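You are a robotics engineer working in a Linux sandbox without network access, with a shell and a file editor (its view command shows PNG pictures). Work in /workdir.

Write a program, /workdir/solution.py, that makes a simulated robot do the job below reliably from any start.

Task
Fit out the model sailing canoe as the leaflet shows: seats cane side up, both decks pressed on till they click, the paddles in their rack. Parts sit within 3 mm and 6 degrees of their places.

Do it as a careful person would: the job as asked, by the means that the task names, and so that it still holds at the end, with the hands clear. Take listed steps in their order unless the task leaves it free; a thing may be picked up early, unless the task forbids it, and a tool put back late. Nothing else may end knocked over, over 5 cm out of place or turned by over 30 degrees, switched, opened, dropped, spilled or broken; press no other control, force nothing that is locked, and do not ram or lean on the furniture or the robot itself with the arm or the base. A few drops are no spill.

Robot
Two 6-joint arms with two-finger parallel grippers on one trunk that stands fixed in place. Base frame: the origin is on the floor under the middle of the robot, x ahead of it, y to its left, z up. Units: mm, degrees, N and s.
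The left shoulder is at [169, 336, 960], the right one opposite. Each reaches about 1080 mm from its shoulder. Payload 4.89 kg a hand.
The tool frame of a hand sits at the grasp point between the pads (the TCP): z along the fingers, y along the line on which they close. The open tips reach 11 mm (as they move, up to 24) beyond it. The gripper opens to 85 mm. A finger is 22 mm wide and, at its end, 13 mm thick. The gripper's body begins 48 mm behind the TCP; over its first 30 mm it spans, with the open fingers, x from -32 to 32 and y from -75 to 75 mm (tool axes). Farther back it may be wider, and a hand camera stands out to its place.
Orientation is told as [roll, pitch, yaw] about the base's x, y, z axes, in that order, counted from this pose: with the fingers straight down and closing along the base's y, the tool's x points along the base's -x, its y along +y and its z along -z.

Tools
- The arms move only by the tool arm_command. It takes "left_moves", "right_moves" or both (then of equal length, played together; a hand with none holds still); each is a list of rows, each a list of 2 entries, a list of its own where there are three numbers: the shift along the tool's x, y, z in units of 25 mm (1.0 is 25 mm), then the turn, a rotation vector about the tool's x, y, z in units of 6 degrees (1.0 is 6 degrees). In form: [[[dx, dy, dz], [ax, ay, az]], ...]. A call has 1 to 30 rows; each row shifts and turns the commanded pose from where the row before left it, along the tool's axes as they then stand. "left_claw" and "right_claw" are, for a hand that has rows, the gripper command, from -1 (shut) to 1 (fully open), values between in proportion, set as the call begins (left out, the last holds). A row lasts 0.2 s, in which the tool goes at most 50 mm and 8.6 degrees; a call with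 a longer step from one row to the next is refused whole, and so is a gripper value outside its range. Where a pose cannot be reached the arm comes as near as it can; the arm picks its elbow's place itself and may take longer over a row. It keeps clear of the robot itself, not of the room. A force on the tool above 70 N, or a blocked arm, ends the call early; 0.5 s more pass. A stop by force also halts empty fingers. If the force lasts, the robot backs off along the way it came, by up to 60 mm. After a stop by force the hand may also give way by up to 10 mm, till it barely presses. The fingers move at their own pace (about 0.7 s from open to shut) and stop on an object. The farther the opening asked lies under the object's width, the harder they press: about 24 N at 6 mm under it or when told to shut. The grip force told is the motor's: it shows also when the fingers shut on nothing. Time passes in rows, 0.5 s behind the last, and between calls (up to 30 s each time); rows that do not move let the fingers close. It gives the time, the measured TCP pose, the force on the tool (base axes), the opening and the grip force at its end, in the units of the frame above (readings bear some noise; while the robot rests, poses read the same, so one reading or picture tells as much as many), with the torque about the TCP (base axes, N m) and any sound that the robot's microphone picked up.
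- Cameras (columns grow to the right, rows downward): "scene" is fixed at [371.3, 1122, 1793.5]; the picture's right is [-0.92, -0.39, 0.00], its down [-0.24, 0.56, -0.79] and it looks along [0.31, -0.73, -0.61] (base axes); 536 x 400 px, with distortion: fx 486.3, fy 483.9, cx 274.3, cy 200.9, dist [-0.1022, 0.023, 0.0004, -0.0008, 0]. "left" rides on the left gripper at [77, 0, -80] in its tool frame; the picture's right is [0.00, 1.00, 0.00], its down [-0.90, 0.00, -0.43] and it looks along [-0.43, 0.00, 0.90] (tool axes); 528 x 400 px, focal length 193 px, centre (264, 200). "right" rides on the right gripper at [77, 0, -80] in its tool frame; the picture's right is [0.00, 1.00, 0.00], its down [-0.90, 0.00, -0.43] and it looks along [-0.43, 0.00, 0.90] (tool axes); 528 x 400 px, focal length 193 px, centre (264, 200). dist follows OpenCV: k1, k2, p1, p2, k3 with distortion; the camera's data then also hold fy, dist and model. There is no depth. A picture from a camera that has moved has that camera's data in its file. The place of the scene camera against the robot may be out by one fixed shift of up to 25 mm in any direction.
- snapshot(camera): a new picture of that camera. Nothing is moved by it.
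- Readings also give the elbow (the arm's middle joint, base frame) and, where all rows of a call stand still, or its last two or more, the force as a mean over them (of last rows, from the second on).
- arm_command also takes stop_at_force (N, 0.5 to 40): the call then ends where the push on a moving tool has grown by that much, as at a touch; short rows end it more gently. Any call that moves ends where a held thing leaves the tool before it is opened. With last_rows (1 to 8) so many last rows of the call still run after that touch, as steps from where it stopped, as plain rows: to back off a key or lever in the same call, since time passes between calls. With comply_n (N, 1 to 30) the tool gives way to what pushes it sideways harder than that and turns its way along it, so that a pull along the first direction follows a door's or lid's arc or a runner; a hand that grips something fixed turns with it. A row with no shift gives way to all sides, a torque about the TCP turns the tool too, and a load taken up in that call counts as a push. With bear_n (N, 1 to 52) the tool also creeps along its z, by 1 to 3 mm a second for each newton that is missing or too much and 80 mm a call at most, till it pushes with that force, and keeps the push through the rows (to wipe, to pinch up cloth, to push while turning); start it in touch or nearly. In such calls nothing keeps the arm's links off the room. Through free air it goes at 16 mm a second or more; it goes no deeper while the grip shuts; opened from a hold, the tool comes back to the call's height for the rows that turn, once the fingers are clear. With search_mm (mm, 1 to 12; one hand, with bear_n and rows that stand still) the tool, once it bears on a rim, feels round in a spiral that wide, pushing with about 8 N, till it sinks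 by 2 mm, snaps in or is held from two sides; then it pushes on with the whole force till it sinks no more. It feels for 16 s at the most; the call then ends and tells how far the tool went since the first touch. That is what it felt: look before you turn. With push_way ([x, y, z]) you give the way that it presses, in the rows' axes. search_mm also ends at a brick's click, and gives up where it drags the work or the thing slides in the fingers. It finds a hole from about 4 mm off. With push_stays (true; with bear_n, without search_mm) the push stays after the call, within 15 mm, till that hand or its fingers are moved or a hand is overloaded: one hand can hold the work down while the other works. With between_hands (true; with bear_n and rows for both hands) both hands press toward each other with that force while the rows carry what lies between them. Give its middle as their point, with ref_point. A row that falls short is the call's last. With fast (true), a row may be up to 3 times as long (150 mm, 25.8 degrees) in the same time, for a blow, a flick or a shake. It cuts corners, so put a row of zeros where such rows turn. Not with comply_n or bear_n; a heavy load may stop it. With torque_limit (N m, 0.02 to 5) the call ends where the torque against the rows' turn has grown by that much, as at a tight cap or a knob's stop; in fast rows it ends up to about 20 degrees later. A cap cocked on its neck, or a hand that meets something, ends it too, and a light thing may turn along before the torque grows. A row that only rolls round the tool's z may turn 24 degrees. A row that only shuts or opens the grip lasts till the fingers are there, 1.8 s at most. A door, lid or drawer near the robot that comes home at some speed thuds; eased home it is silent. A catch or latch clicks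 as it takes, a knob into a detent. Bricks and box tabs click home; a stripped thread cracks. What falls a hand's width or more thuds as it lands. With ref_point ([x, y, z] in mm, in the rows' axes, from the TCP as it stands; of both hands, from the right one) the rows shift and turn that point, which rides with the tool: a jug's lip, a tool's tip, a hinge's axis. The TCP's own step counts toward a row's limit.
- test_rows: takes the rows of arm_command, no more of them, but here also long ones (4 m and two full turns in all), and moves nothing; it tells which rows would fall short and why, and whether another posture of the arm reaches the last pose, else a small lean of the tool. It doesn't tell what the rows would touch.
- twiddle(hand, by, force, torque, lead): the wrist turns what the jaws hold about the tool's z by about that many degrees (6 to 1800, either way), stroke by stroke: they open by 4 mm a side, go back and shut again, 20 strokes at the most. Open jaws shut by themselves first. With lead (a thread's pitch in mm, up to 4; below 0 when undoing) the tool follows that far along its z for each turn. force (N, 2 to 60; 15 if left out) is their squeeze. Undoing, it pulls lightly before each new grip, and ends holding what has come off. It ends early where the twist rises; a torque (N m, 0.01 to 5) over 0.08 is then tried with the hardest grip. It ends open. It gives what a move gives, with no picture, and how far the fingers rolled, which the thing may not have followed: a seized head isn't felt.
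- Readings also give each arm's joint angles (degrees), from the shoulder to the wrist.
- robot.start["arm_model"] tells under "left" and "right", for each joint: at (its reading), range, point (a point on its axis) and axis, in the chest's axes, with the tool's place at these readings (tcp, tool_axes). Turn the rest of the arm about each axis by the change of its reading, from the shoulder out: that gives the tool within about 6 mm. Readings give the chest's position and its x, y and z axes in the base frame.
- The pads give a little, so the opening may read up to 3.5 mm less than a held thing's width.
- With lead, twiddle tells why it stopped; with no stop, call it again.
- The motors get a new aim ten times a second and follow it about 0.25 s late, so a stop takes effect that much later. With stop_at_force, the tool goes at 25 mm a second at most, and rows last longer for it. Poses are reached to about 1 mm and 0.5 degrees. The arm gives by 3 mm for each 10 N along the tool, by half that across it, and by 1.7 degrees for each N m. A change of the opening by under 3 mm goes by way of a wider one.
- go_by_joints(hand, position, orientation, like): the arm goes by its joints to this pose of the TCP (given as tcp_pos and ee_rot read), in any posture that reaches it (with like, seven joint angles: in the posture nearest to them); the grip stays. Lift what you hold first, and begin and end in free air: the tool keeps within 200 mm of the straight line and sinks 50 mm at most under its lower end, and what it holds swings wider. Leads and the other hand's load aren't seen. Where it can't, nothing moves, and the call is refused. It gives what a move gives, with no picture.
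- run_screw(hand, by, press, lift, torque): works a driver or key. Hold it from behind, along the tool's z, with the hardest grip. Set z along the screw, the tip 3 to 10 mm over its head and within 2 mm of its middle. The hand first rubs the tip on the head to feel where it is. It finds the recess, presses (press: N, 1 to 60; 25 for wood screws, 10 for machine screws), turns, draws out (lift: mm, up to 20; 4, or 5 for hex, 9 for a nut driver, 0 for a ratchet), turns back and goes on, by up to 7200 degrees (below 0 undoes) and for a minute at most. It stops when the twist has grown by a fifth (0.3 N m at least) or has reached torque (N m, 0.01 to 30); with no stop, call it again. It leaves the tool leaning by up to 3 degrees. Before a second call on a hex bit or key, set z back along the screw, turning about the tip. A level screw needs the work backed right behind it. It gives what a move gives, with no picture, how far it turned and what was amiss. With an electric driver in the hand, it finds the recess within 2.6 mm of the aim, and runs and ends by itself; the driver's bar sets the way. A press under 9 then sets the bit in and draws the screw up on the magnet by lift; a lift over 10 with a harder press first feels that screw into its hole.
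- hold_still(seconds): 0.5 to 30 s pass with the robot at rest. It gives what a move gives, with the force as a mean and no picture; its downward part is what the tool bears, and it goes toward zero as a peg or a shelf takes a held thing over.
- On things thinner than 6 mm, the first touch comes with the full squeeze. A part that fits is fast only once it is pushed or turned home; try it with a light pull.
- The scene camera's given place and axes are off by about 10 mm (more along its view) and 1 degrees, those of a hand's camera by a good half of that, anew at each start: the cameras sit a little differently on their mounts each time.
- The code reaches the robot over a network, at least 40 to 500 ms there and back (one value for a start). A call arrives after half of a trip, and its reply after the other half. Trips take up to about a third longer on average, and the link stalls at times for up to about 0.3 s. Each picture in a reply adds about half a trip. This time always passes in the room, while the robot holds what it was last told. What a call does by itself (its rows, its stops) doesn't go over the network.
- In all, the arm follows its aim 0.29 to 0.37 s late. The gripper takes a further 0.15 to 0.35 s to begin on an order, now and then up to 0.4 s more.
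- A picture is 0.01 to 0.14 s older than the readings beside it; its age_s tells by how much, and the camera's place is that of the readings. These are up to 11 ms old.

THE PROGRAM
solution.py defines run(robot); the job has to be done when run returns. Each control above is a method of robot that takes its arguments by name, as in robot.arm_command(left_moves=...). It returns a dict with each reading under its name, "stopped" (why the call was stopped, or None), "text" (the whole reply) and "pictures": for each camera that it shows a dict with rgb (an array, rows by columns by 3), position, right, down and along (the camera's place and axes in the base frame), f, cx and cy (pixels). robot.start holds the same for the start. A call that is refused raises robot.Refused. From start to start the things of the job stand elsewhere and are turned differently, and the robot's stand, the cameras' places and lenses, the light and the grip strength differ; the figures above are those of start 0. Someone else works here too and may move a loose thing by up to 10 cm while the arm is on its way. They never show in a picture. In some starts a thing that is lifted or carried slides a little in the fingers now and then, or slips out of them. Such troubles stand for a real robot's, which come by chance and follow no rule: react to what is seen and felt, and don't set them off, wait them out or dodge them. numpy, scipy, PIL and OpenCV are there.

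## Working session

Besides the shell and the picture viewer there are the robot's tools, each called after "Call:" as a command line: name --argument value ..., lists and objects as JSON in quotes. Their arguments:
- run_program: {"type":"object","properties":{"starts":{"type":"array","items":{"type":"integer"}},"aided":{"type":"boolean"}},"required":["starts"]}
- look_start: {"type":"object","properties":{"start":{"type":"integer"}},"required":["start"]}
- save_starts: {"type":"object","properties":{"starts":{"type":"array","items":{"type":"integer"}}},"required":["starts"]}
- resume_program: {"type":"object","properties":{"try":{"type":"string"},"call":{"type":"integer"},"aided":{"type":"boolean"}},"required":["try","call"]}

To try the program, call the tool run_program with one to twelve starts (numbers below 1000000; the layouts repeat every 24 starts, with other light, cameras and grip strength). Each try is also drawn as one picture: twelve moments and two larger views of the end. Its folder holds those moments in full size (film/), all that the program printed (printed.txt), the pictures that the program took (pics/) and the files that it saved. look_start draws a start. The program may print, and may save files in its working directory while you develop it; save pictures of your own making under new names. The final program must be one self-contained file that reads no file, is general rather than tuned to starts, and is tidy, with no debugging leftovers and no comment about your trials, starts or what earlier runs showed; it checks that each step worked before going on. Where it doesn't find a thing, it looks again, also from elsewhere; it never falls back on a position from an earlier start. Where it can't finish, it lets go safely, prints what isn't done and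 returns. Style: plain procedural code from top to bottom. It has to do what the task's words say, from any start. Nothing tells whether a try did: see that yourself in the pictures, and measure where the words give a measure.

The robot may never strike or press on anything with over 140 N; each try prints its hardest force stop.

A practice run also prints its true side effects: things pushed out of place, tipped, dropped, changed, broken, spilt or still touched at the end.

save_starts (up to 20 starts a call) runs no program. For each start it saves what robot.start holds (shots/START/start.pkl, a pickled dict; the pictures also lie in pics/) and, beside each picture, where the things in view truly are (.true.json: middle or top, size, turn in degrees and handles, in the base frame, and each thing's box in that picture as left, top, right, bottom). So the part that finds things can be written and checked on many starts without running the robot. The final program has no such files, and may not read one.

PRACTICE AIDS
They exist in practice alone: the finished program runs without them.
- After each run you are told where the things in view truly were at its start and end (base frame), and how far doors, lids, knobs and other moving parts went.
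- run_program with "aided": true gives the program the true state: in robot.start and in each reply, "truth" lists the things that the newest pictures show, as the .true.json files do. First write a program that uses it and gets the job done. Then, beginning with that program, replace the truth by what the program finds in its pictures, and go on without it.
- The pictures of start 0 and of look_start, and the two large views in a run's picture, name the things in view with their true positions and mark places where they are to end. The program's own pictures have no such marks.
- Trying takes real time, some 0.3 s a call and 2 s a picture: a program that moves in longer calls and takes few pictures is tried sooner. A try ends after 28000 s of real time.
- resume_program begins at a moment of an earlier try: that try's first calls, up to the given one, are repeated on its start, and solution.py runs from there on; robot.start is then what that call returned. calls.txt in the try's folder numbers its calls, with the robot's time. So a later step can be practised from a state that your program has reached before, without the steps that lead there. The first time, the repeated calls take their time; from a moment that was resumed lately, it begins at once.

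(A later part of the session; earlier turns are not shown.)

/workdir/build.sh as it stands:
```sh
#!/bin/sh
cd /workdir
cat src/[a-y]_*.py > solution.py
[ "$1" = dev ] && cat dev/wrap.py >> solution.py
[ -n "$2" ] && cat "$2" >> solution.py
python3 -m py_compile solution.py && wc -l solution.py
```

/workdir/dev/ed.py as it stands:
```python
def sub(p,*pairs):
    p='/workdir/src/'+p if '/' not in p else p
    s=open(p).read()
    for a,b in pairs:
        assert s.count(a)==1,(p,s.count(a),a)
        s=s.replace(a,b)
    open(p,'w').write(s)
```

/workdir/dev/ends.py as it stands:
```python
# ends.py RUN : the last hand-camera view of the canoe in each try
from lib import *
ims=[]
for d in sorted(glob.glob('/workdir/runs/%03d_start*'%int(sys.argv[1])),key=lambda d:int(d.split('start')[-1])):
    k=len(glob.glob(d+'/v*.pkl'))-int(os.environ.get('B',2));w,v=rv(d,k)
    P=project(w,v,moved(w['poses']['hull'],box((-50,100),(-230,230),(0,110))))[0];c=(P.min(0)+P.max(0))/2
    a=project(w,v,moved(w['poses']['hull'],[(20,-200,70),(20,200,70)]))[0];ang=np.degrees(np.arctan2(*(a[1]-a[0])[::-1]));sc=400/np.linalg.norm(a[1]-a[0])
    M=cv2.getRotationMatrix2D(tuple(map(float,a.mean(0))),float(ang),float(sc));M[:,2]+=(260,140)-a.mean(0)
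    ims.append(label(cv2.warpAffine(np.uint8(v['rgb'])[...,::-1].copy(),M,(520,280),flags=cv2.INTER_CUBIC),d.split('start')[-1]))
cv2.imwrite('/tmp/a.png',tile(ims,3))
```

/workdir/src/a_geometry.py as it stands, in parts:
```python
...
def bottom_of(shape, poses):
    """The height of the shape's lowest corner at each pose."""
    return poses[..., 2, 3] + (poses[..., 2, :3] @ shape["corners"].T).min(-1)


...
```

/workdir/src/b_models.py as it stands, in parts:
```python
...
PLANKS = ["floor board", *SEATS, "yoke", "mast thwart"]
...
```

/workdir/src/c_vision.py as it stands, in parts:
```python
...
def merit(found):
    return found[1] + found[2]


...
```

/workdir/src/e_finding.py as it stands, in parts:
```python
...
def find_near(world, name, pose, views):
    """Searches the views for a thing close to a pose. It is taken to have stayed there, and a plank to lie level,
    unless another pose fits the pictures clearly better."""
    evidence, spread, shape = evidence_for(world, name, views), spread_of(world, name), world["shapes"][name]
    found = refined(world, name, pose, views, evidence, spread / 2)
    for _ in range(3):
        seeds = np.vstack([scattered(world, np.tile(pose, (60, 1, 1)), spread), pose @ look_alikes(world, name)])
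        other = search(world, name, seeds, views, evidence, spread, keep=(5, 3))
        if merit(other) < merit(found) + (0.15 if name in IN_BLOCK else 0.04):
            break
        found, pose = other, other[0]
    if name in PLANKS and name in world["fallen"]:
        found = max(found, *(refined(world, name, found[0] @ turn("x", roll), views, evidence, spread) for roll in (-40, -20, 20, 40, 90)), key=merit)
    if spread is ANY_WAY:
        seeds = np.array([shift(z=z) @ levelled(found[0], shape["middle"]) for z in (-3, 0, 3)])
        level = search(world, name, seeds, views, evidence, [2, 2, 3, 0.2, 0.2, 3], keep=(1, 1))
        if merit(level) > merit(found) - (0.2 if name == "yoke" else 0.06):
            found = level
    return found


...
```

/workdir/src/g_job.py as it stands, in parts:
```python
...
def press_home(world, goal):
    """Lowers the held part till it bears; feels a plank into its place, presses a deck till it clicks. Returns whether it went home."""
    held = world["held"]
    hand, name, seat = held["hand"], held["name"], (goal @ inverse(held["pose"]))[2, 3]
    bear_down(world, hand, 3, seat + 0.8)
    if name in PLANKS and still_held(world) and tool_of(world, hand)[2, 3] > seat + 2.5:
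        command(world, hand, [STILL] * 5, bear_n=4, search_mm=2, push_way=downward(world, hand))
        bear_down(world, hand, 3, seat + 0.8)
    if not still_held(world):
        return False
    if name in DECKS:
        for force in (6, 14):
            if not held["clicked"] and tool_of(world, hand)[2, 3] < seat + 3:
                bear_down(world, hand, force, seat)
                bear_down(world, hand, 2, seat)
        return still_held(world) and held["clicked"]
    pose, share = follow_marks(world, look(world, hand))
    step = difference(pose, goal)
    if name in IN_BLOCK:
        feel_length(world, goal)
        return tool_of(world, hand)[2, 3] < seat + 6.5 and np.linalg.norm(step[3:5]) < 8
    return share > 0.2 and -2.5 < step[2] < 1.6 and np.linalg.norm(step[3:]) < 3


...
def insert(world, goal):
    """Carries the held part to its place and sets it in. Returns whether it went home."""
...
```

View /tmp/a.png

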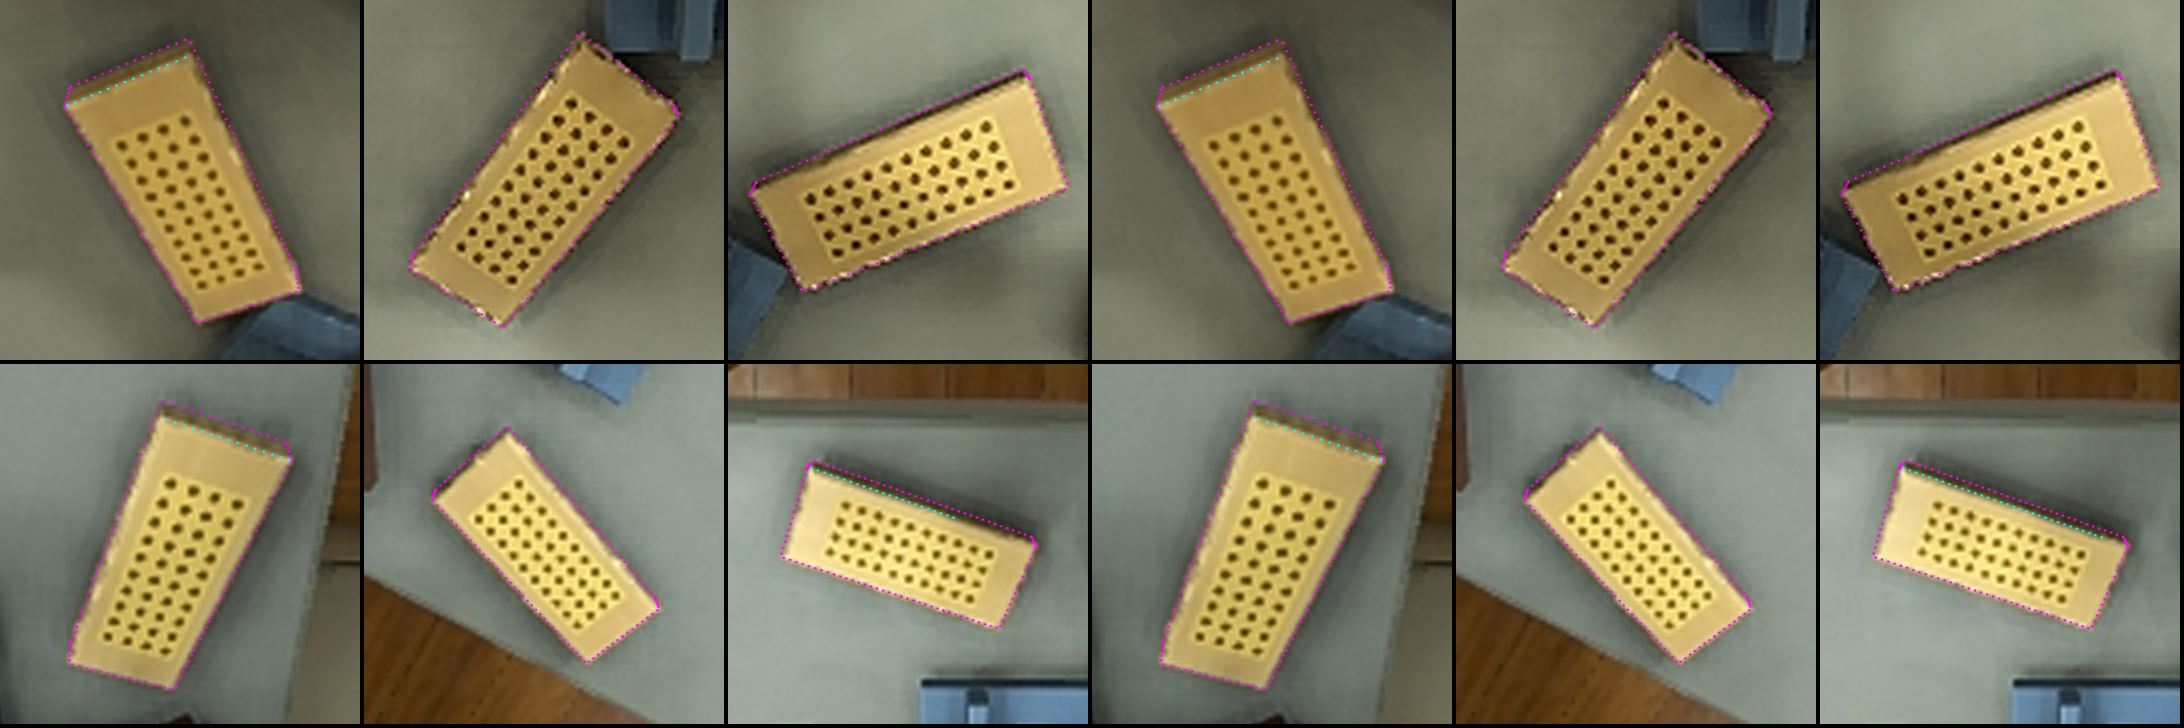

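```bash
cd /workdir; python3 - <<'E'
import sys; sys.path.insert(0,'dev')
from ed import sub
sub('e_finding.py',
('''        if merit(level) > merit(found) - (0.2 if name == "yoke" else 0.06):
''','''        likely = name == "yoke" or name in PLANKS and abs(bottom_of(shape, level[0]) - world["table"]) < 1.5
        if merit(level) > merit(found) - (0.2 if likely else 0.06):
'''))
sub('g_job.py',
('''-2.5 < step[2] < 1.6''','''-8 < step[2] < 1.6'''))
E
./build.sh dev; cp -r src old/src_027
```

```text
2033 solution.py
```

Call:
run_program --starts '[100,101,102,103,104,105,106,107,108,109,110,111]'

```text
start 100: the program ran to its end; ended at 1004 s after 416 calls; force stops 0; side effects: none; picture: runs/027_start100/film.png
truly, at the start (base frame, mm): short seat middle [830.0, 384.0, 744.0], turned 102.0 degrees; carrying yoke middle [930.0, 274.0, 760.0], turned -77.0 degrees; long seat middle [942.0, 218.0, 760.0], turned -77.0 degrees; mast thwart middle [759.0, 385.0, 744.0], turned -7.0 degrees; floor board middle [911.0, 37.0, 744.0], turned -93.0 degrees; mast middle [947.0, -204.0, 838.0], turned -96.0 degrees; pennant middle [925.0, -405.0, 783.0], turned 84.0 degrees; paddle middle [936.0, -302.0, 811.0], turned -6.0 degrees; paddle middle [932.0, -343.0, 811.0], turned -6.0 degrees; bow deck middle [769.0, -314.0, 752.0], turned -176.0 degrees; stern deck middle [666.0, 313.0, 752.0], turned -119.0 degrees; parts rest middle [920.0, 318.0, 748.0], turned -77.0 degrees; wooden circle middle [750.0, -640.0, 748.0], turned -90.0 degrees
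truly, at the end (base frame, mm): short seat middle [698.0, 122.0, 813.0], turned 90.0 degrees; carrying yoke middle [698.0, 10.0, 813.0], turned -90.0 degrees; long seat middle [698.0, -48.0, 813.0], turned -90.0 degrees; mast thwart middle [698.0, -108.0, 813.0], turned 90.0 degrees; floor board middle [698.0, 10.0, 784.0], turned -90.0 degrees; mast middle [698.0, -54.0, 872.0], turned -90.0 degrees; pennant middle [698.0, 204.0, 860.0], turned -89.0 degrees; paddle middle [779.0, 58.0, 826.0], turned -90.0 degrees; paddle middle [780.0, 122.0, 826.0], turned 90.0 degrees; bow deck middle [698.0, -169.0, 826.0], turned -90.0 degrees; stern deck middle [698.0, 189.0, 826.0], turned -90.0 degrees
The canoe is fitted out.

start 101: the program ran to its end; ended at 1043 s after 419 calls; force stops 0; side effects: none; picture: runs/027_start101/film.png
truly, at the start (base frame, mm): short seat middle [963.0, 315.0, 747.0], turned 136.0 degrees; carrying yoke middle [896.0, 224.0, 760.0], turned -90.0 degrees; long seat middle [896.0, 166.0, 760.0], turned -90.0 degrees; mast thwart middle [976.0, 170.0, 744.0], turned -170.0 degrees; floor board middle [926.0, 12.0, 744.0], turned -28.0 degrees; mast middle [844.0, -159.0, 838.0], turned -89.0 degrees; pennant middle [850.0, -361.0, 783.0], turned 91.0 degrees; paddle middle [847.0, -257.0, 811.0], turned 1.0 degrees; paddle middle [848.0, -298.0, 811.0], turned 1.0 degrees; bow deck middle [720.0, -306.0, 752.0], turned -60.0 degrees; stern deck middle [797.0, 388.0, 752.0], turned -23.0 degrees; parts block middle [847.0, -259.0, 751.0], turned -89.0 degrees; canoe hull middle [722.0, 10.0, 789.0], turned -90.0 degrees; parts rest middle [895.0, 269.0, 748.0], turned -90.0 degrees
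truly, at the end (base frame, mm): short seat middle [697.0, 122.0, 813.0], turned 90.0 degrees; carrying yoke middle [698.0, 10.0, 813.0], turned -90.0 degrees; long seat middle [698.0, -48.0, 813.0], turned -90.0 degrees; mast thwart middle [698.0, -107.0, 813.0], turned -90.0 degrees; floor board middle [698.0, 10.0, 784.0], turned -90.0 degrees; mast middle [698.0, -54.0, 872.0], turned -90.0 degrees; pennant middle [698.0, 203.0, 860.0], turned -90.0 degrees; paddle middle [779.0, 58.0, 826.0], turned -91.0 degrees; paddle middle [779.0, 122.0, 826.0], turned 90.0 degrees; bow deck middle [698.0, -169.0, 826.0], turned -90.0 degrees; stern deck middle [698.0, 189.0, 826.0], turned -90.0 degrees
The canoe is fitted out.

start 102: the program ran to its end; ended at 1361 s after 510 calls; force stops 0; side effects: none; picture: runs/027_start102/film.png
truly, at the start (base frame, mm): short seat middle [854.0, 385.0, 748.0], turned -163.0 degrees; carrying yoke middle [876.0, 196.0, 760.0], turned -100.0 degrees; long seat middle [866.0, 139.0, 760.0], turned -100.0 degrees; mast thwart middle [850.0, 26.0, 744.0], turned -101.0 degrees; floor board middle [1006.0, -345.0, 744.0], turned 56.0 degrees; mast middle [897.0, -240.0, 838.0], turned -90.0 degrees; pennant middle [899.0, -442.0, 783.0], turned 90.0 degrees; paddle middle [898.0, -338.0, 811.0], turned 0.0 degrees; paddle middle [898.0, -379.0, 811.0], turned 0.0 degrees; bow deck middle [703.0, -349.0, 752.0], turned 121.0 degrees; stern deck middle [655.0, 268.0, 752.0], turned -16.0 degrees; canoe hull middle [722.0, -40.0, 789.0], turned -90.0 degrees; parts block middle [898.0, -340.0, 751.0], turned -90.0 degrees
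truly, at the end (base frame, mm): short seat middle [698.0, 72.0, 813.0], turned -90.0 degrees; carrying yoke middle [698.0, -40.0, 813.0], turned -90.0 degrees; long seat middle [698.0, -98.0, 813.0], turned -90.0 degrees; mast thwart middle [699.0, -158.0, 813.0], turned -90.0 degrees; floor board middle [698.0, -40.0, 784.0], turned -90.0 degrees; mast middle [698.0, -104.0, 872.0], turned -89.0 degrees; pennant middle [698.0, 154.0, 860.0], turned -90.0 degrees; paddle middle [782.0, 8.0, 826.0], turned -90.0 degrees; paddle middle [782.0, 72.0, 826.0], turned 90.0 degrees; bow deck middle [698.0, -219.0, 826.0], turned -90.0 degrees; stern deck middle [698.0, 139.0, 826.0], turned -91.0 degrees
The canoe is fitted out.

start 103: the program ran to its end; ended at 1074 s after 448 calls; force stops 0; side effects: none; picture: runs/027_start103/film.png
truly, at the start (base frame, mm): short seat middle [844.0, 404.0, 744.0], turned 123.0 degrees; carrying yoke middle [885.0, 178.0, 760.0], turned -82.0 degrees; long seat middle [893.0, 120.0, 760.0], turned -82.0 degrees; mast thwart middle [818.0, 290.0, 753.0], turned -73.0 degrees; floor board middle [897.0, -60.0, 744.0], turned 59.0 degrees; mast middle [886.0, -225.0, 838.0], turned -89.0 degrees; pennant middle [891.0, -427.0, 783.0], turned 91.0 degrees; paddle middle [888.0, -323.0, 811.0], turned 1.0 degrees; paddle middle [889.0, -364.0, 811.0], turned 1.0 degrees; bow deck middle [1012.0, -441.0, 752.0], turned -120.0 degrees; stern deck middle [700.0, 294.0, 752.0], turned -109.0 degrees
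truly, at the end (base frame, mm): short seat middle [698.0, 72.0, 813.0], turned 90.0 degrees; carrying yoke middle [697.0, -40.0, 813.0], turned -90.0 degrees; long seat middle [698.0, -98.0, 813.0], turned -90.0 degrees; mast thwart middle [697.0, -157.0, 813.0], turned -90.0 degrees; floor board middle [698.0, -40.0, 784.0], turned 90.0 degrees; mast middle [698.0, -104.0, 872.0], turned -90.0 degrees; pennant middle [698.0, 154.0, 860.0], turned -90.0 degrees; paddle middle [779.0, 8.0, 826.0], turned -90.0 degrees; paddle middle [779.0, 72.0, 826.0], turned 90.0 degrees; bow deck middle [698.0, -219.0, 826.0], turned -90.0 degrees; stern deck middle [698.0, 139.0, 826.0], turned -90.0 degrees
The canoe is fitted out.

start 104: the program ran to its end; ended at 1173 s after 399 calls; force stops 0; side effects: none; picture: runs/027_start104/film.png
truly, at the start (base frame, mm): short seat middle [846.0, 274.0, 748.0], turned -101.0 degrees; carrying yoke middle [913.0, 233.0, 760.0], turned -82.0 degrees; long seat middle [921.0, 175.0, 760.0], turned -82.0 degrees; mast thwart middle [777.0, 366.0, 744.0], turned -14.0 degrees; floor board middle [906.0, 12.0, 744.0], turned -114.0 degrees; mast middle [846.0, -251.0, 838.0], turned -89.0 degrees; pennant middle [850.0, -453.0, 783.0], turned 91.0 degrees; paddle middle [848.0, -349.0, 811.0], turned 1.0 degrees; paddle middle [849.0, -390.0, 811.0], turned 1.0 degrees; bow deck middle [709.0, -345.0, 752.0], turned -99.0 degrees; stern deck middle [692.0, 331.0, 752.0], turned -141.0 degrees; parts rest middle [907.0, 278.0, 748.0], turned -82.0 degrees
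truly, at the end (base frame, mm): short seat middle [698.0, 72.0, 813.0], turned -90.0 degrees; carrying yoke middle [698.0, -40.0, 813.0], turned -90.0 degrees; long seat middle [698.0, -98.0, 813.0], turned -89.0 degrees; mast thwart middle [698.0, -158.0, 813.0], turned -90.0 degrees; floor board middle [698.0, -39.0, 784.0], turned -90.0 degrees; mast middle [698.0, -104.0, 872.0], turned -90.0 degrees; pennant middle [698.0, 153.0, 860.0], turned -90.0 degrees; paddle middle [781.0, 8.0, 826.0], turned -90.0 degrees; paddle middle [782.0, 72.0, 826.0], turned 90.0 degrees; bow deck middle [698.0, -219.0, 826.0], turned -90.0 degrees; stern deck middle [698.0, 139.0, 826.0], turned -90.0 degrees
The canoe is fitted out.

start 105: the program ran to its end; ended at 1063 s after 421 calls; force stops 0; side effects: none; picture: runs/027_start105/film.png
truly, at the start (base frame, mm): short seat middle [832.0, 386.0, 757.0], turned 88.0 degrees; carrying yoke middle [882.0, 295.0, 760.0], turned -81.0 degrees; long seat middle [891.0, 238.0, 760.0], turned -81.0 degrees; mast thwart middle [718.0, 353.0, 744.0], turned -163.0 degrees; floor board middle [892.0, 113.0, 744.0], turned 50.0 degrees; mast middle [859.0, -84.0, 838.0], turned -84.0 degrees; pennant middle [880.0, -285.0, 783.0], turned 96.0 degrees; paddle middle [869.0, -181.0, 811.0], turned 6.0 degrees; paddle middle [873.0, -222.0, 811.0], turned 6.0 degrees; bow deck middle [757.0, -274.0, 752.0], turned -25.0 degrees; stern deck middle [740.0, 467.0, 752.0], turned 165.0 degrees; parts block middle [870.0, -184.0, 751.0], turned -84.0 degrees; canoe hull middle [722.0, 60.0, 789.0], turned -90.0 degrees; wooden triangle middle [804.0, -475.0, 748.0], turned -42.0 degrees
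truly, at the end (base frame, mm): short seat middle [698.0, 172.0, 813.0], turned 90.0 degrees; carrying yoke middle [698.0, 60.0, 813.0], turned -90.0 degrees; long seat middle [698.0, 2.0, 813.0], turned -90.0 degrees; mast thwart middle [698.0, -58.0, 813.0], turned 90.0 degrees; floor board middle [698.0, 60.0, 784.0], turned -90.0 degrees; mast middle [698.0, -4.0, 872.0], turned -90.0 degrees; pennant middle [698.0, 254.0, 860.0], turned -89.0 degrees; paddle middle [779.0, 108.0, 826.0], turned -90.0 degrees; paddle middle [777.0, 172.0, 826.0], turned 90.0 degrees; bow deck middle [698.0, -119.0, 826.0], turned -90.0 degrees; stern deck middle [698.0, 239.0, 826.0], turned -90.0 degrees
The canoe is fitted out.

start 106: the program ran to its end; ended at 1693 s after 791 calls; force stops 0; side effects: none; picture: runs/027_start106/film.png
truly, at the start (base frame, mm): short seat middle [682.0, 375.0, 744.0], turned -160.0 degrees; carrying yoke middle [910.0, 309.0, 760.0], turned -81.0 degrees; long seat middle [920.0, 252.0, 760.0], turned -81.0 degrees; mast thwart middle [985.0, 208.0, 744.0], turned -65.0 degrees; floor board middle [896.0, 21.0, 744.0], turned 38.0 degrees; mast middle [897.0, -150.0, 838.0], turned -96.0 degrees; pennant middle [876.0, -351.0, 783.0], turned 84.0 degrees; paddle middle [887.0, -248.0, 811.0], turned -6.0 degrees; paddle middle [882.0, -289.0, 811.0], turned -6.0 degrees; bow deck middle [995.0, -98.0, 752.0], turned -157.0 degrees; stern deck middle [884.0, 149.0, 752.0], turned -110.0 degrees; canoe hull middle [722.0, 60.0, 789.0], turned -90.0 degrees; wooden circle middle [750.0, -590.0, 748.0], turned -90.0 degrees; parts rest middle [903.0, 354.0, 748.0], turned -81.0 degrees
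truly, at the end (base frame, mm): short seat middle [698.0, 172.0, 813.0], turned 90.0 degrees; carrying yoke middle [698.0, 60.0, 813.0], turned -90.0 degrees; long seat middle [698.0, 2.0, 813.0], turned -90.0 degrees; mast thwart middle [698.0, -58.0, 813.0], turned -90.0 degrees; floor board middle [698.0, 59.0, 784.0], turned 90.0 degrees; mast middle [698.0, -4.0, 872.0], turned -89.0 degrees; pennant middle [698.0, 254.0, 860.0], turned -90.0 degrees; paddle middle [780.0, 108.0, 826.0], turned -90.0 degrees; paddle middle [781.0, 172.0, 826.0], turned 90.0 degrees; bow deck middle [698.0, -119.0, 826.0], turned -91.0 degrees; stern deck middle [698.0, 239.0, 826.0], turned -90.0 degrees
The canoe is fitted out.

start 107: the program ran to its end; ended at 978 s after 392 calls; force stops 0; side effects: none; picture: runs/027_start107/film.png
truly, at the start (base frame, mm): short seat middle [824.0, 422.0, 755.0], turned 133.0 degrees; carrying yoke middle [882.0, 274.0, 760.0], turned -83.0 degrees; long seat middle [889.0, 217.0, 760.0], turned -83.0 degrees; mast thwart middle [980.0, 395.0, 744.0], turned 39.0 degrees; floor board middle [891.0, 32.0, 744.0], turned -91.0 degrees; mast middle [901.0, -193.0, 838.0], turned -93.0 degrees; pennant middle [891.0, -394.0, 783.0], turned 87.0 degrees; paddle middle [896.0, -290.0, 811.0], turned -3.0 degrees; paddle middle [894.0, -331.0, 811.0], turned -3.0 degrees; bow deck middle [850.0, -133.0, 752.0], turned 179.0 degrees; stern deck middle [712.0, 300.0, 752.0], turned 11.0 degrees; canoe hull middle [722.0, 10.0, 789.0], turned -90.0 degrees
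truly, at the end (base frame, mm): short seat middle [698.0, 122.0, 813.0], turned 90.0 degrees; carrying yoke middle [698.0, 10.0, 813.0], turned -90.0 degrees; long seat middle [698.0, -48.0, 813.0], turned -90.0 degrees; mast thwart middle [698.0, -107.0, 813.0], turned 90.0 degrees; floor board middle [698.0, 10.0, 784.0], turned -90.0 degrees; mast middle [699.0, -54.0, 872.0], turned -90.0 degrees; pennant middle [698.0, 204.0, 860.0], turned -90.0 degrees; paddle middle [782.0, 58.0, 826.0], turned -90.0 degrees; paddle middle [780.0, 122.0, 826.0], turned 90.0 degrees; bow deck middle [698.0, -169.0, 826.0], turned -89.0 degrees; stern deck middle [698.0, 189.0, 826.0], turned -90.0 degrees
The canoe is fitted out.

start 108: the program ran to its end; ended at 1102 s after 449 calls; force stops 0; side effects: none; picture: runs/027_start108/film.png
truly, at the start (base frame, mm): short seat middle [920.0, 241.0, 760.0], turned -108.0 degrees; carrying yoke middle [959.0, 134.0, 760.0], turned -75.0 degrees; long seat middle [975.0, 78.0, 760.0], turned -75.0 degrees; mast thwart middle [941.0, 332.0, 744.0], turned 100.0 degrees; floor board middle [918.0, -179.0, 744.0], turned -34.0 degrees; mast middle [887.0, -320.0, 838.0], turned -75.0 degrees; pennant middle [940.0, -515.0, 783.0], turned 105.0 degrees; paddle middle [912.0, -415.0, 811.0], turned 15.0 degrees; paddle middle [923.0, -454.0, 811.0], turned 15.0 degrees; bow deck middle [684.0, -393.0, 752.0], turned -70.0 degrees; stern deck middle [714.0, 253.0, 752.0], turned -53.0 degrees; canoe hull middle [722.0, -90.0, 789.0], turned -90.0 degrees
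truly, at the end (base frame, mm): short seat middle [698.0, 22.0, 813.0], turned -90.0 degrees; carrying yoke middle [698.0, -90.0, 813.0], turned -90.0 degrees; long seat middle [698.0, -148.0, 813.0], turned -90.0 degrees; mast thwart middle [698.0, -208.0, 813.0], turned 90.0 degrees; floor board middle [698.0, -90.0, 784.0], turned -90.0 degrees; mast middle [698.0, -154.0, 872.0], turned -90.0 degrees; pennant middle [698.0, 104.0, 860.0], turned -91.0 degrees; paddle middle [780.0, -42.0, 826.0], turned 90.0 degrees; paddle middle [779.0, 22.0, 826.0], turned 90.0 degrees; bow deck middle [698.0, -269.0, 826.0], turned -90.0 degrees; stern deck middle [698.0, 89.0, 826.0], turned -91.0 degrees
The canoe is fitted out.

start 109: the program ran to its end; ended at 1670 s after 548 calls; force stops 0; side effects: none; picture: runs/027_start109/film.png
truly, at the start (base frame, mm): short seat middle [881.0, 439.0, 747.0], turned -33.0 degrees; carrying yoke middle [922.0, 231.0, 760.0], turned -89.0 degrees; long seat middle [923.0, 173.0, 760.0], turned -89.0 degrees; mast thwart middle [782.0, 430.0, 744.0], turned -132.0 degrees; floor board middle [898.0, 0.0, 744.0], turned 127.0 degrees; mast middle [894.0, -254.0, 838.0], turned -104.0 degrees; pennant middle [844.0, -450.0, 783.0], turned 75.0 degrees; paddle middle [870.0, -349.0, 811.0], turned -15.0 degrees; paddle middle [860.0, -389.0, 811.0], turned -15.0 degrees; bow deck middle [725.0, -375.0, 752.0], turned 157.0 degrees; stern deck middle [742.0, 328.0, 752.0], turned 85.0 degrees; parts block middle [870.0, -351.0, 751.0], turned -105.0 degrees; wooden triangle middle [804.0, -525.0, 748.0], turned -42.0 degrees; canoe hull middle [722.0, 10.0, 789.0], turned -90.0 degrees
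truly, at the end (base frame, mm): short seat middle [698.0, 120.0, 813.0], turned 90.0 degrees; carrying yoke middle [698.0, 8.0, 813.0], turned -90.0 degrees; long seat middle [698.0, -50.0, 813.0], turned -90.0 degrees; mast thwart middle [698.0, -109.0, 813.0], turned -90.0 degrees; floor board middle [698.0, 8.0, 784.0], turned 90.0 degrees; mast middle [698.0, -56.0, 872.0], turned -90.0 degrees; pennant middle [698.0, 202.0, 860.0], turned -89.0 degrees; paddle middle [778.0, 56.0, 826.0], turned -90.0 degrees; paddle middle [781.0, 120.0, 826.0], turned 90.0 degrees; bow deck middle [698.0, -171.0, 826.0], turned -90.0 degrees; stern deck middle [698.0, 187.0, 826.0], turned -90.0 degrees
The canoe is fitted out.

start 110: the program ran to its end; ended at 1097 s after 444 calls; force stops 0; side effects: none; picture: runs/027_start110/film.png
truly, at the start (base frame, mm): short seat middle [969.0, 397.0, 744.0], turned -6.0 degrees; carrying yoke middle [913.0, 192.0, 760.0], turned -90.0 degrees; long seat middle [913.0, 134.0, 760.0], turned -90.0 degrees; mast thwart middle [899.0, 329.0, 755.0], turned 0.0 degrees; floor board middle [831.0, 107.0, 744.0], turned 96.0 degrees; mast middle [858.0, -153.0, 838.0], turned -79.0 degrees; pennant middle [897.0, -351.0, 783.0], turned 101.0 degrees; paddle middle [877.0, -249.0, 811.0], turned 11.0 degrees; paddle middle [885.0, -289.0, 811.0], turned 11.0 degrees; bow deck middle [699.0, -379.0, 752.0], turned 48.0 degrees; stern deck middle [689.0, 291.0, 752.0], turned -13.0 degrees; canoe hull middle [722.0, -40.0, 789.0], turned -90.0 degrees; parts block middle [878.0, -251.0, 751.0], turned -79.0 degrees
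truly, at the end (base frame, mm): short seat middle [698.0, 72.0, 813.0], turned 91.0 degrees; carrying yoke middle [698.0, -40.0, 813.0], turned -90.0 degrees; long seat middle [698.0, -98.0, 813.0], turned -90.0 degrees; mast thwart middle [698.0, -157.0, 813.0], turned -90.0 degrees; floor board middle [698.0, -39.0, 784.0], turned -90.0 degrees; mast middle [698.0, -104.0, 872.0], turned -90.0 degrees; pennant middle [698.0, 153.0, 860.0], turned -91.0 degrees; paddle middle [779.0, 8.0, 826.0], turned -90.0 degrees; paddle middle [782.0, 72.0, 826.0], turned 90.0 degrees; bow deck middle [698.0, -219.0, 826.0], turned -91.0 degrees; stern deck middle [698.0, 139.0, 826.0], turned -92.0 degrees
The canoe is fitted out.

start 111: the program ran to its end; ended at 1166 s after 411 calls; force stops 0; side effects: none; picture: runs/027_start111/film.png
truly, at the start (base frame, mm): short seat middle [891.0, 209.0, 758.0], turned -46.0 degrees; carrying yoke middle [905.0, 135.0, 760.0], turned -90.0 degrees; long seat middle [905.0, 77.0, 760.0], turned -90.0 degrees; mast thwart middle [823.0, 87.0, 744.0], turned 11.0 degrees; floor board middle [905.0, -101.0, 744.0], turned 56.0 degrees; mast middle [862.0, -344.0, 838.0], turned -83.0 degrees; pennant middle [886.0, -544.0, 783.0], turned 97.0 degrees; paddle middle [874.0, -441.0, 811.0], turned 7.0 degrees; paddle middle [879.0, -482.0, 811.0], turned 7.0 degrees; bow deck middle [1047.0, -344.0, 752.0], turned 43.0 degrees; stern deck middle [1048.0, 242.0, 752.0], turned -180.0 degrees; canoe hull middle [722.0, -90.0, 789.0], turned -90.0 degrees
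truly, at the end (base frame, mm): short seat middle [698.0, 21.0, 813.0], turned -90.0 degrees; carrying yoke middle [698.0, -90.0, 813.0], turned -90.0 degrees; long seat middle [698.0, -148.0, 813.0], turned -90.0 degrees; mast thwart middle [698.0, -208.0, 813.0], turned 90.0 degrees; floor board middle [698.0, -90.0, 784.0], turned 90.0 degrees; mast middle [698.0, -154.0, 872.0], turned -90.0 degrees; pennant middle [698.0, 103.0, 860.0], turned -91.0 degrees; paddle middle [780.0, -42.0, 826.0], turned -90.0 degrees; paddle middle [780.0, 22.0, 826.0], turned 90.0 degrees; bow deck middle [698.0, -269.0, 826.0], turned -90.0 degrees; stern deck middle [698.0, 89.0, 826.0], turned -90.0 degrees
The canoe is fitted out.
```

```bash
cd /workdir; for d in runs/027_*; do echo "== $d"; grep -E "\*\*|   !" $d/log.txt | grep -v -E "joints allow|heard: snap|it sank and" | cut -c1-150; done | head -150; cd dev; python3 ends.py 27
```

```text
== runs/027_start100
[ 790 1668 p109] ** stood upright fore paddle
== runs/027_start101
[ 744 1614 p99] ** stood upright aft paddle
[ 964 1863 p125]    ! right ['stop_at_force'] ['stopped in row 6 (right hand): the force on the tool changed by as much as was asked; the commanded po
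== runs/027_start102
[ 172  659 p22]    ! right [] ['heard: thud', 'stopped in row 8 (right hand): the held thing left the tool; the commanded pose is now the measured one
[ 172  659 p22] ** travel failed right [698.2 -36.5 842.4] [1003.8 -347.6  881.4]
[ 172  659 p22] ** insert failed
[ 174  663 p22] ** DROPPED floor board [1002.6 -347.1  954.4]
[ 252  897 p33] ** fallen floor board found (array([ 981.5, -324. ,  745.6]), [0.0, 0.0, 1.0]) truth None
[ 313 1052 p38] ** no route right [ 990.1 -301.8  870.9] [ 990.1 -301.8  800.9]
[ 320 1055 p38]    ! right ['stop_at_force'] ['stopped in row 1 (right hand): the held thing left the tool; the commanded pose is now the measured one
[ 320 1077 p38] ** no route right [ 990.1 -301.8  870.9] [ 990.1 -301.8  800.6]
[ 320 1077 p38] ** DROPPED floor board [ 990.1 -301.8  800.6]
[ 320 1077 p38] ** take failed floor board gap 0.1
[ 320 1111 p38] ** no route right [ 400. -600. 1080.] [ 990.1 -301.8  800.6]
[ 426 1368 p49] ** fallen floor board found (array([ 982.6, -319.4,  745.8]), [0.0, -0.0, 1.0]) truth None
[1152 2173 p142] ** stood upright fore paddle
[1201 2216 p148]    ! right ['stop_at_force'] ['stopped in row 4 (right hand): the force on the tool changed by as much as was asked; the commanded po
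== runs/027_start103
[ 838 1746 p120] ** stood upright fore paddle
[ 886 1794 p126]    ! right ['stop_at_force'] ['stopped in row 7 (right hand): the force on the tool changed by as much as was asked; the commanded po
[ 995 1930 p140] ** not home share 0.92/432
== runs/027_start104
[ 930 1742 p109] ** stood upright fore paddle
== runs/027_start105
[ 464 1283 p74] ** seems moved bow deck
[ 464 1283 p74] ** take failed bow deck gap 27.4
[ 856 1780 p120] ** stood upright fore paddle
== runs/027_start106
[ 475 1308 p69] ** not home share 0.63/400 SLID [ 0.1 -0.   0.7 -0.  -0.  -0. ]
[ 498 1350 p72] ** not home share 0.65/398
[ 593 1498 p84] ** not home 
[ 621 1533 p86] ** not home 
[ 647 1562 p88] ** not home 
[ 669 1590 p90] ** not home 
[ 688 1622 p92] ** not home 
[ 715 1662 p94] ** not home 
[ 744 1700 p96] ** not home 
[ 765 1731 p98] ** not home 
[ 790 1768 p100] ** not home 
[ 811 1797 p102] ** not home 
[ 839 1832 p104] ** not home 
[ 858 1861 p106] ** not home 
[ 875 1889 p108] ** not home 
[ 894 1918 p110] ** not home 
[ 916 1950 p112] ** not home 
[ 934 1976 p114] ** not home 
[ 952 2004 p116] ** not home 
[ 971 2030 p118] ** not home 
[ 985 2049 p120] ** not home 
[1004 2078 p122] ** not home 
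[1029 2115 p124] ** not home 
[1031 2117 p124] ** insert failed
[1040 2127 p124]    ! right ['stop_at_force'] ['stopped in row 13 (right hand): the force on the tool changed by as much as was asked; the commanded p
[1262 2354 p154]    ! right ['stop_at_force'] ['stopped in row 5 (right hand): the force on the tool changed by as much as was asked; the commanded po
[1346 2436 p160] ** stood upright aft paddle
[1486 2567 p172] ** stood upright fore paddle
[1578 2677 p182]    ! right ['stop_at_force'] ['stopped in row 5 (right hand): the force on the tool changed by as much as was asked; the commanded po
== runs/027_start107
[ 684 1568 p99] ** stood upright aft paddle
[ 813 1708 p115]    ! right ['stop_at_force'] ['stopped in row 7 (right hand): the force on the tool changed by as much as was asked; the commanded po
[ 897 1805 p125]    ! right ['stop_at_force'] ['stopped in row 5 (right hand): the force on the tool changed by as much as was asked; the commanded po
== runs/027_start108
[ 147  601 p20] ** seems moved floor board
[ 147  601 p20] ** take failed floor board gap 37.9
[ 903 1799 p121] ** stood upright fore paddle
[ 944 1842 p127]    ! right ['stop_at_force'] ['stopped in row 9 (right hand): the force on the tool changed by as much as was asked; the commanded po
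[1064 1987 p141]    ! right ['stop_at_force'] ['stopped in row 3 (right hand): the force on the tool changed by as much as was asked; the commanded po
== runs/027_start109
[ 263  864 p33]    ! left [] ['heard: thud', 'stopped in row 13 (left hand): the held thing left the tool; the commanded pose is now the measured one'
[ 263  864 p33] ** travel failed left [700.6 122.2 865.8] [752.7 258.1 894.5]
[ 263  864 p33] ** insert failed
[ 266  870 p33] ** DROPPED short seat [753.2 257.8 965.9]
[ 350 1115 p44] ** fallen short seat found (array([750.5, 206. , 744.7]), [0.0, -0.0, -1.0]) truth None
[ 393 1155 p47] ** side short seat [-0.0, 0.0, -1.0] [0, np.float32(-1.0)]
[ 446 1325 p48] ** take failed short seat gap 69.2
[ 532 1471 p59] ** fallen short seat found (array([753. , 194.6, 744.7]), [-0.0, 0.0, 1.0]) truth None
[ 569 1497 p62] ** side short seat [0.0, 0.0, -1.0] [0, np.float32(-1.0)]
[ 569 1610 p62] ** plan drag short seat ('left', array([753.4, 196.2, 772.9, -20. ,  -0. ,   0. ]), array([-4.9, 24.5,  0. ]))
[ 625 1647 p62] ** drag short seat True
[ 646 1675 p65] ** side short seat [0.0, -0.0, -1.0] [0, np.float32(-1.0)]
[1425 2468 p150] ** stood upright fore paddle
[1484 2524 p156]    ! right ['stop_at_force'] ['stopped in row 9 (right hand): the force on the tool changed by as much as was asked; the commanded po
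== runs/027_start110
[ 264  913 p36] ** not home share 0.80/471 SLID [ 0.3 -0.   0.2  0.   2.8  0. ]
[ 449 1274 p66] ** side mast thwart [0.0, -0.61, 0.79] [np.float32(-1.0), 0]
[ 884 1799 p118] ** stood upright fore paddle
== runs/027_start111
```

View /tmp/a.png

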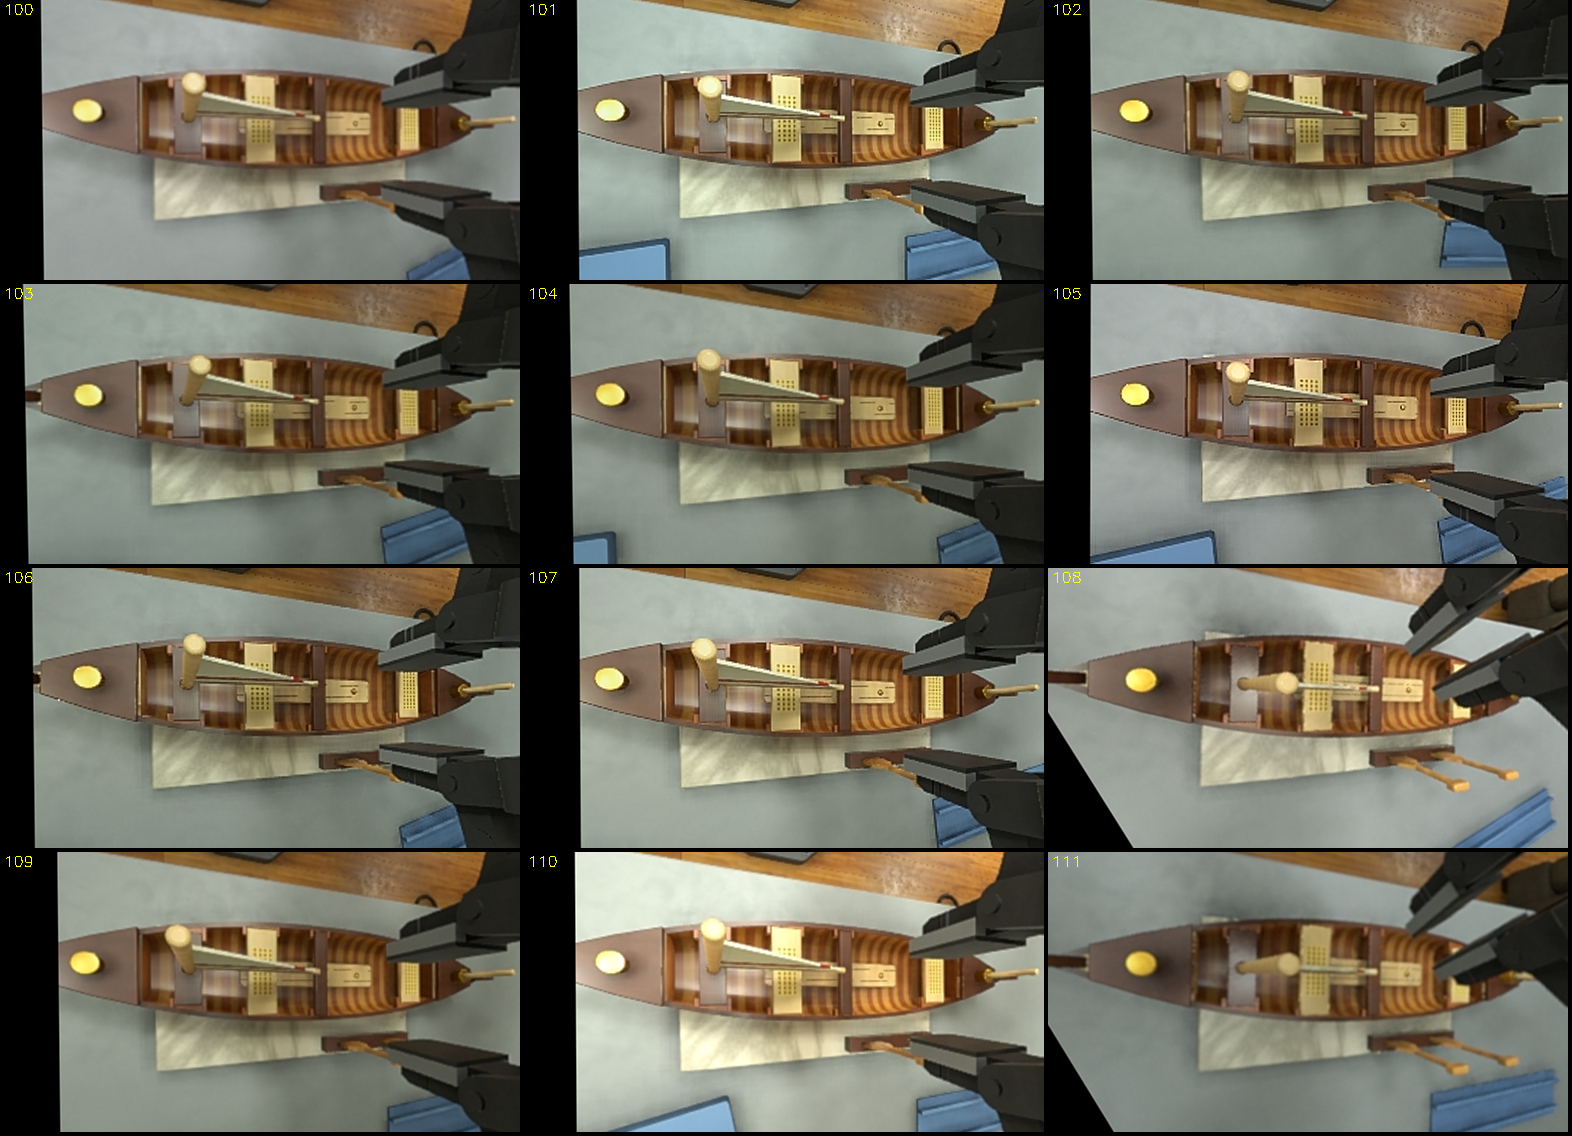

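```bash
cd /workdir; sed -n '/===== mast thwart/,/===== bow deck/p' runs/027_start106/log.txt | cut -c1-200 | grep -v "   aim" | awk 'NR<40 || NR>128' | grep -v " near [^b]" | head -120; grep -E "seated (aft|fore) paddle|stood" runs/027_start105/log.txt | cut -c1-130
```

```text
[ 527 1401 p77] ===== mast thwart
[ 540 1419 p79] near bow deck [995.9 -97.1 741.4] hd -157 tilt 1 moved 0.6/0.1 met 0.82 col 0.78 [77, 78]
[ 540 1420 p79] plan bow deck ('right', 'cost 3.1 w 16 open 28', array([991.2, -96.8, 777.9,  -2.4, -24.3,  -6.8]), 'to', array([ 696. , -121.1,  851.8,   20.8,  -12. ,   60.1]), 'tip 0')
[ 566 1452 p82]    grip share 0.70/464 change [-1.  -0.4 -0.1  0.  -0.1  0.2] met 0.81
[ 566 1452 p82] take bow deck gap 15.3
[ 574 1467 p83]    grip share 0.46/493 change [-0.1 -0.3 -0.2 -0.8  0.1 -1.8] met 0.42
[ 577 1477 p84]    grip share 0.59/431 change [ 0.1  0.2  0.  -0.1 -0.  -0.1] met 0.53
[ 593 1498 p84]    bear 3 off [-0.5 -0.2  4.1 -0.  -0.2 -0.2] F [-0.43, -0.03, 2.79]
[ 593 1498 p84] ** not home 
[ 597 1505 p85]    grip share 0.64/496 change [-0.5 -0.2 -0.3 -0.3 -0.1 -0.9] met 0.50
[ 600 1511 p86]    grip share 0.63/430 change [-0.3  0.   0.2  0.   0.   0.2] met 0.56
[ 621 1533 p86]    bear 3 off [ 0.5  0.4  4.5  0.3  0.5 -0.4] F [-0.31, 0.01, 2.69]
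[ 621 1533 p86] ** not home 
[ 625 1538 p87]    grip share 0.61/496 change [ 0.5 -0.1  0.2 -0.2 -0.  -0.4] met 0.54
[ 627 1542 p88]    grip share 0.59/438 change [-0.3 -0.3 -0.3  0.1 -0.   0. ] met 0.54
[ 647 1562 p88]    bear 3 off [-0.5 -0.2  4.5 -0.  -0.1  0.1] F [-0.34, 0.04, 2.85]
[ 647 1562 p88] ** not home 
[ 651 1568 p89]    grip share 0.65/480 change [ 0.1  0.1 -0.1 -0.4 -0.1 -0.7] met 0.53
[ 654 1574 p90]    grip share 0.62/430 change [-0.1 -0.2  0.1  0.2  0.   0.5] met 0.54
[ 669 1590 p90]    bear 3 off [-0.4  0.2  4.5  0.1 -0.   0.4] F [-0.24, -0.12, 2.86]
[ 669 1590 p90] ** not home 
[ 672 1598 p91]    grip share 0.66/486 change [ 0.3  0.  -0.2 -0.2  0.  -0.4] met 0.53
[ 676 1606 p92]    grip share 0.67/497 change [-0.3  0.1  0.   0.2 -0.1  0.3] met 0.59
[ 688 1622 p92]    bear 3 off [ 0.6  0.1  4.6  0.1 -0.   0. ] F [-0.34, 0.19, 2.71]
[ 688 1622 p92] ** not home 
[ 692 1630 p93]    grip share 0.65/487 change [ 0.  -0.3  0.4 -0.2 -0.  -0.5] met 0.53
[ 695 1637 p94]    grip share 0.63/498 change [ 0.1  0.2 -0.6  0.2 -0.   0.3] met 0.58
[ 715 1662 p94]    bear 3 off [ 0.7  1.7  4.9  0.   0.2 -0.3] F [-0.39, 0.12, 2.6]
[ 715 1662 p94] ** not home 
[ 719 1669 p95]    grip share 0.63/483 change [ 0.2 -0.1  0.2 -0.2  0.  -0.4] met 0.54
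[ 722 1675 p96]    grip share 0.63/432 change [ 0.   0.  -0.1  0.2 -0.   0.4] met 0.62
[ 744 1700 p96]    bear 3 off [-0.8 -1.5  4.6  0.1  0.1  0.1] F [-0.35, 0.37, 2.91]
[ 744 1700 p96] ** not home 
[ 748 1708 p97]    grip share 0.70/491 change [-0.3 -0.1  0.1 -0.2 -0.1 -0.4] met 0.55
[ 751 1713 p98]    grip share 0.59/432 change [-0.   0.1  0.1  0.1  0.   0.1] met 0.59
[ 765 1731 p98]    bear 3 off [-0.4  1.   4.6  0.1  0.  -0.1] F [-0.26, 0.17, 2.55]
[ 765 1731 p98] ** not home 
[ 769 1740 p99]    grip share 0.65/495 change [ 0.3 -0.1  0.1 -0.2 -0.1 -0.6] met 0.54
[ 772 1746 p100]    grip share 0.64/436 change [ 0.1 -0.1 -0.5  0.1  0.   0.2] met 0.56
[ 740 1660 p110] seated aft paddle [ 0.2  0.1  0.2  0.7 -1.3  0.6] met 0.65 col 0.59 [108, 109]
[ 819 1749 p120] seated fore paddle [-0.4  0.  -0.1  0.1  2.9  0.2] met 0.70 col 0.64 [118, 119]
[ 856 1780 p120] ** stood upright fore paddle
[ 872 1797 p122] seated fore paddle [ 0.1 -0.  -0.7 -0.3 -1.  -0.2] met 0.79 col 0.57 [120, 121]
[1053 1993 p144] seated aft paddle [ 0.4  0.  -0.1  0.2 -2.8 -0.1] met 0.79 col 0.65 [142, 143]
[1053 1993 p144] seated fore paddle [ 0.1 -0.   0.  -0.3 -1.2  1.1] met 0.81 col 0.56 [142, 143]
```

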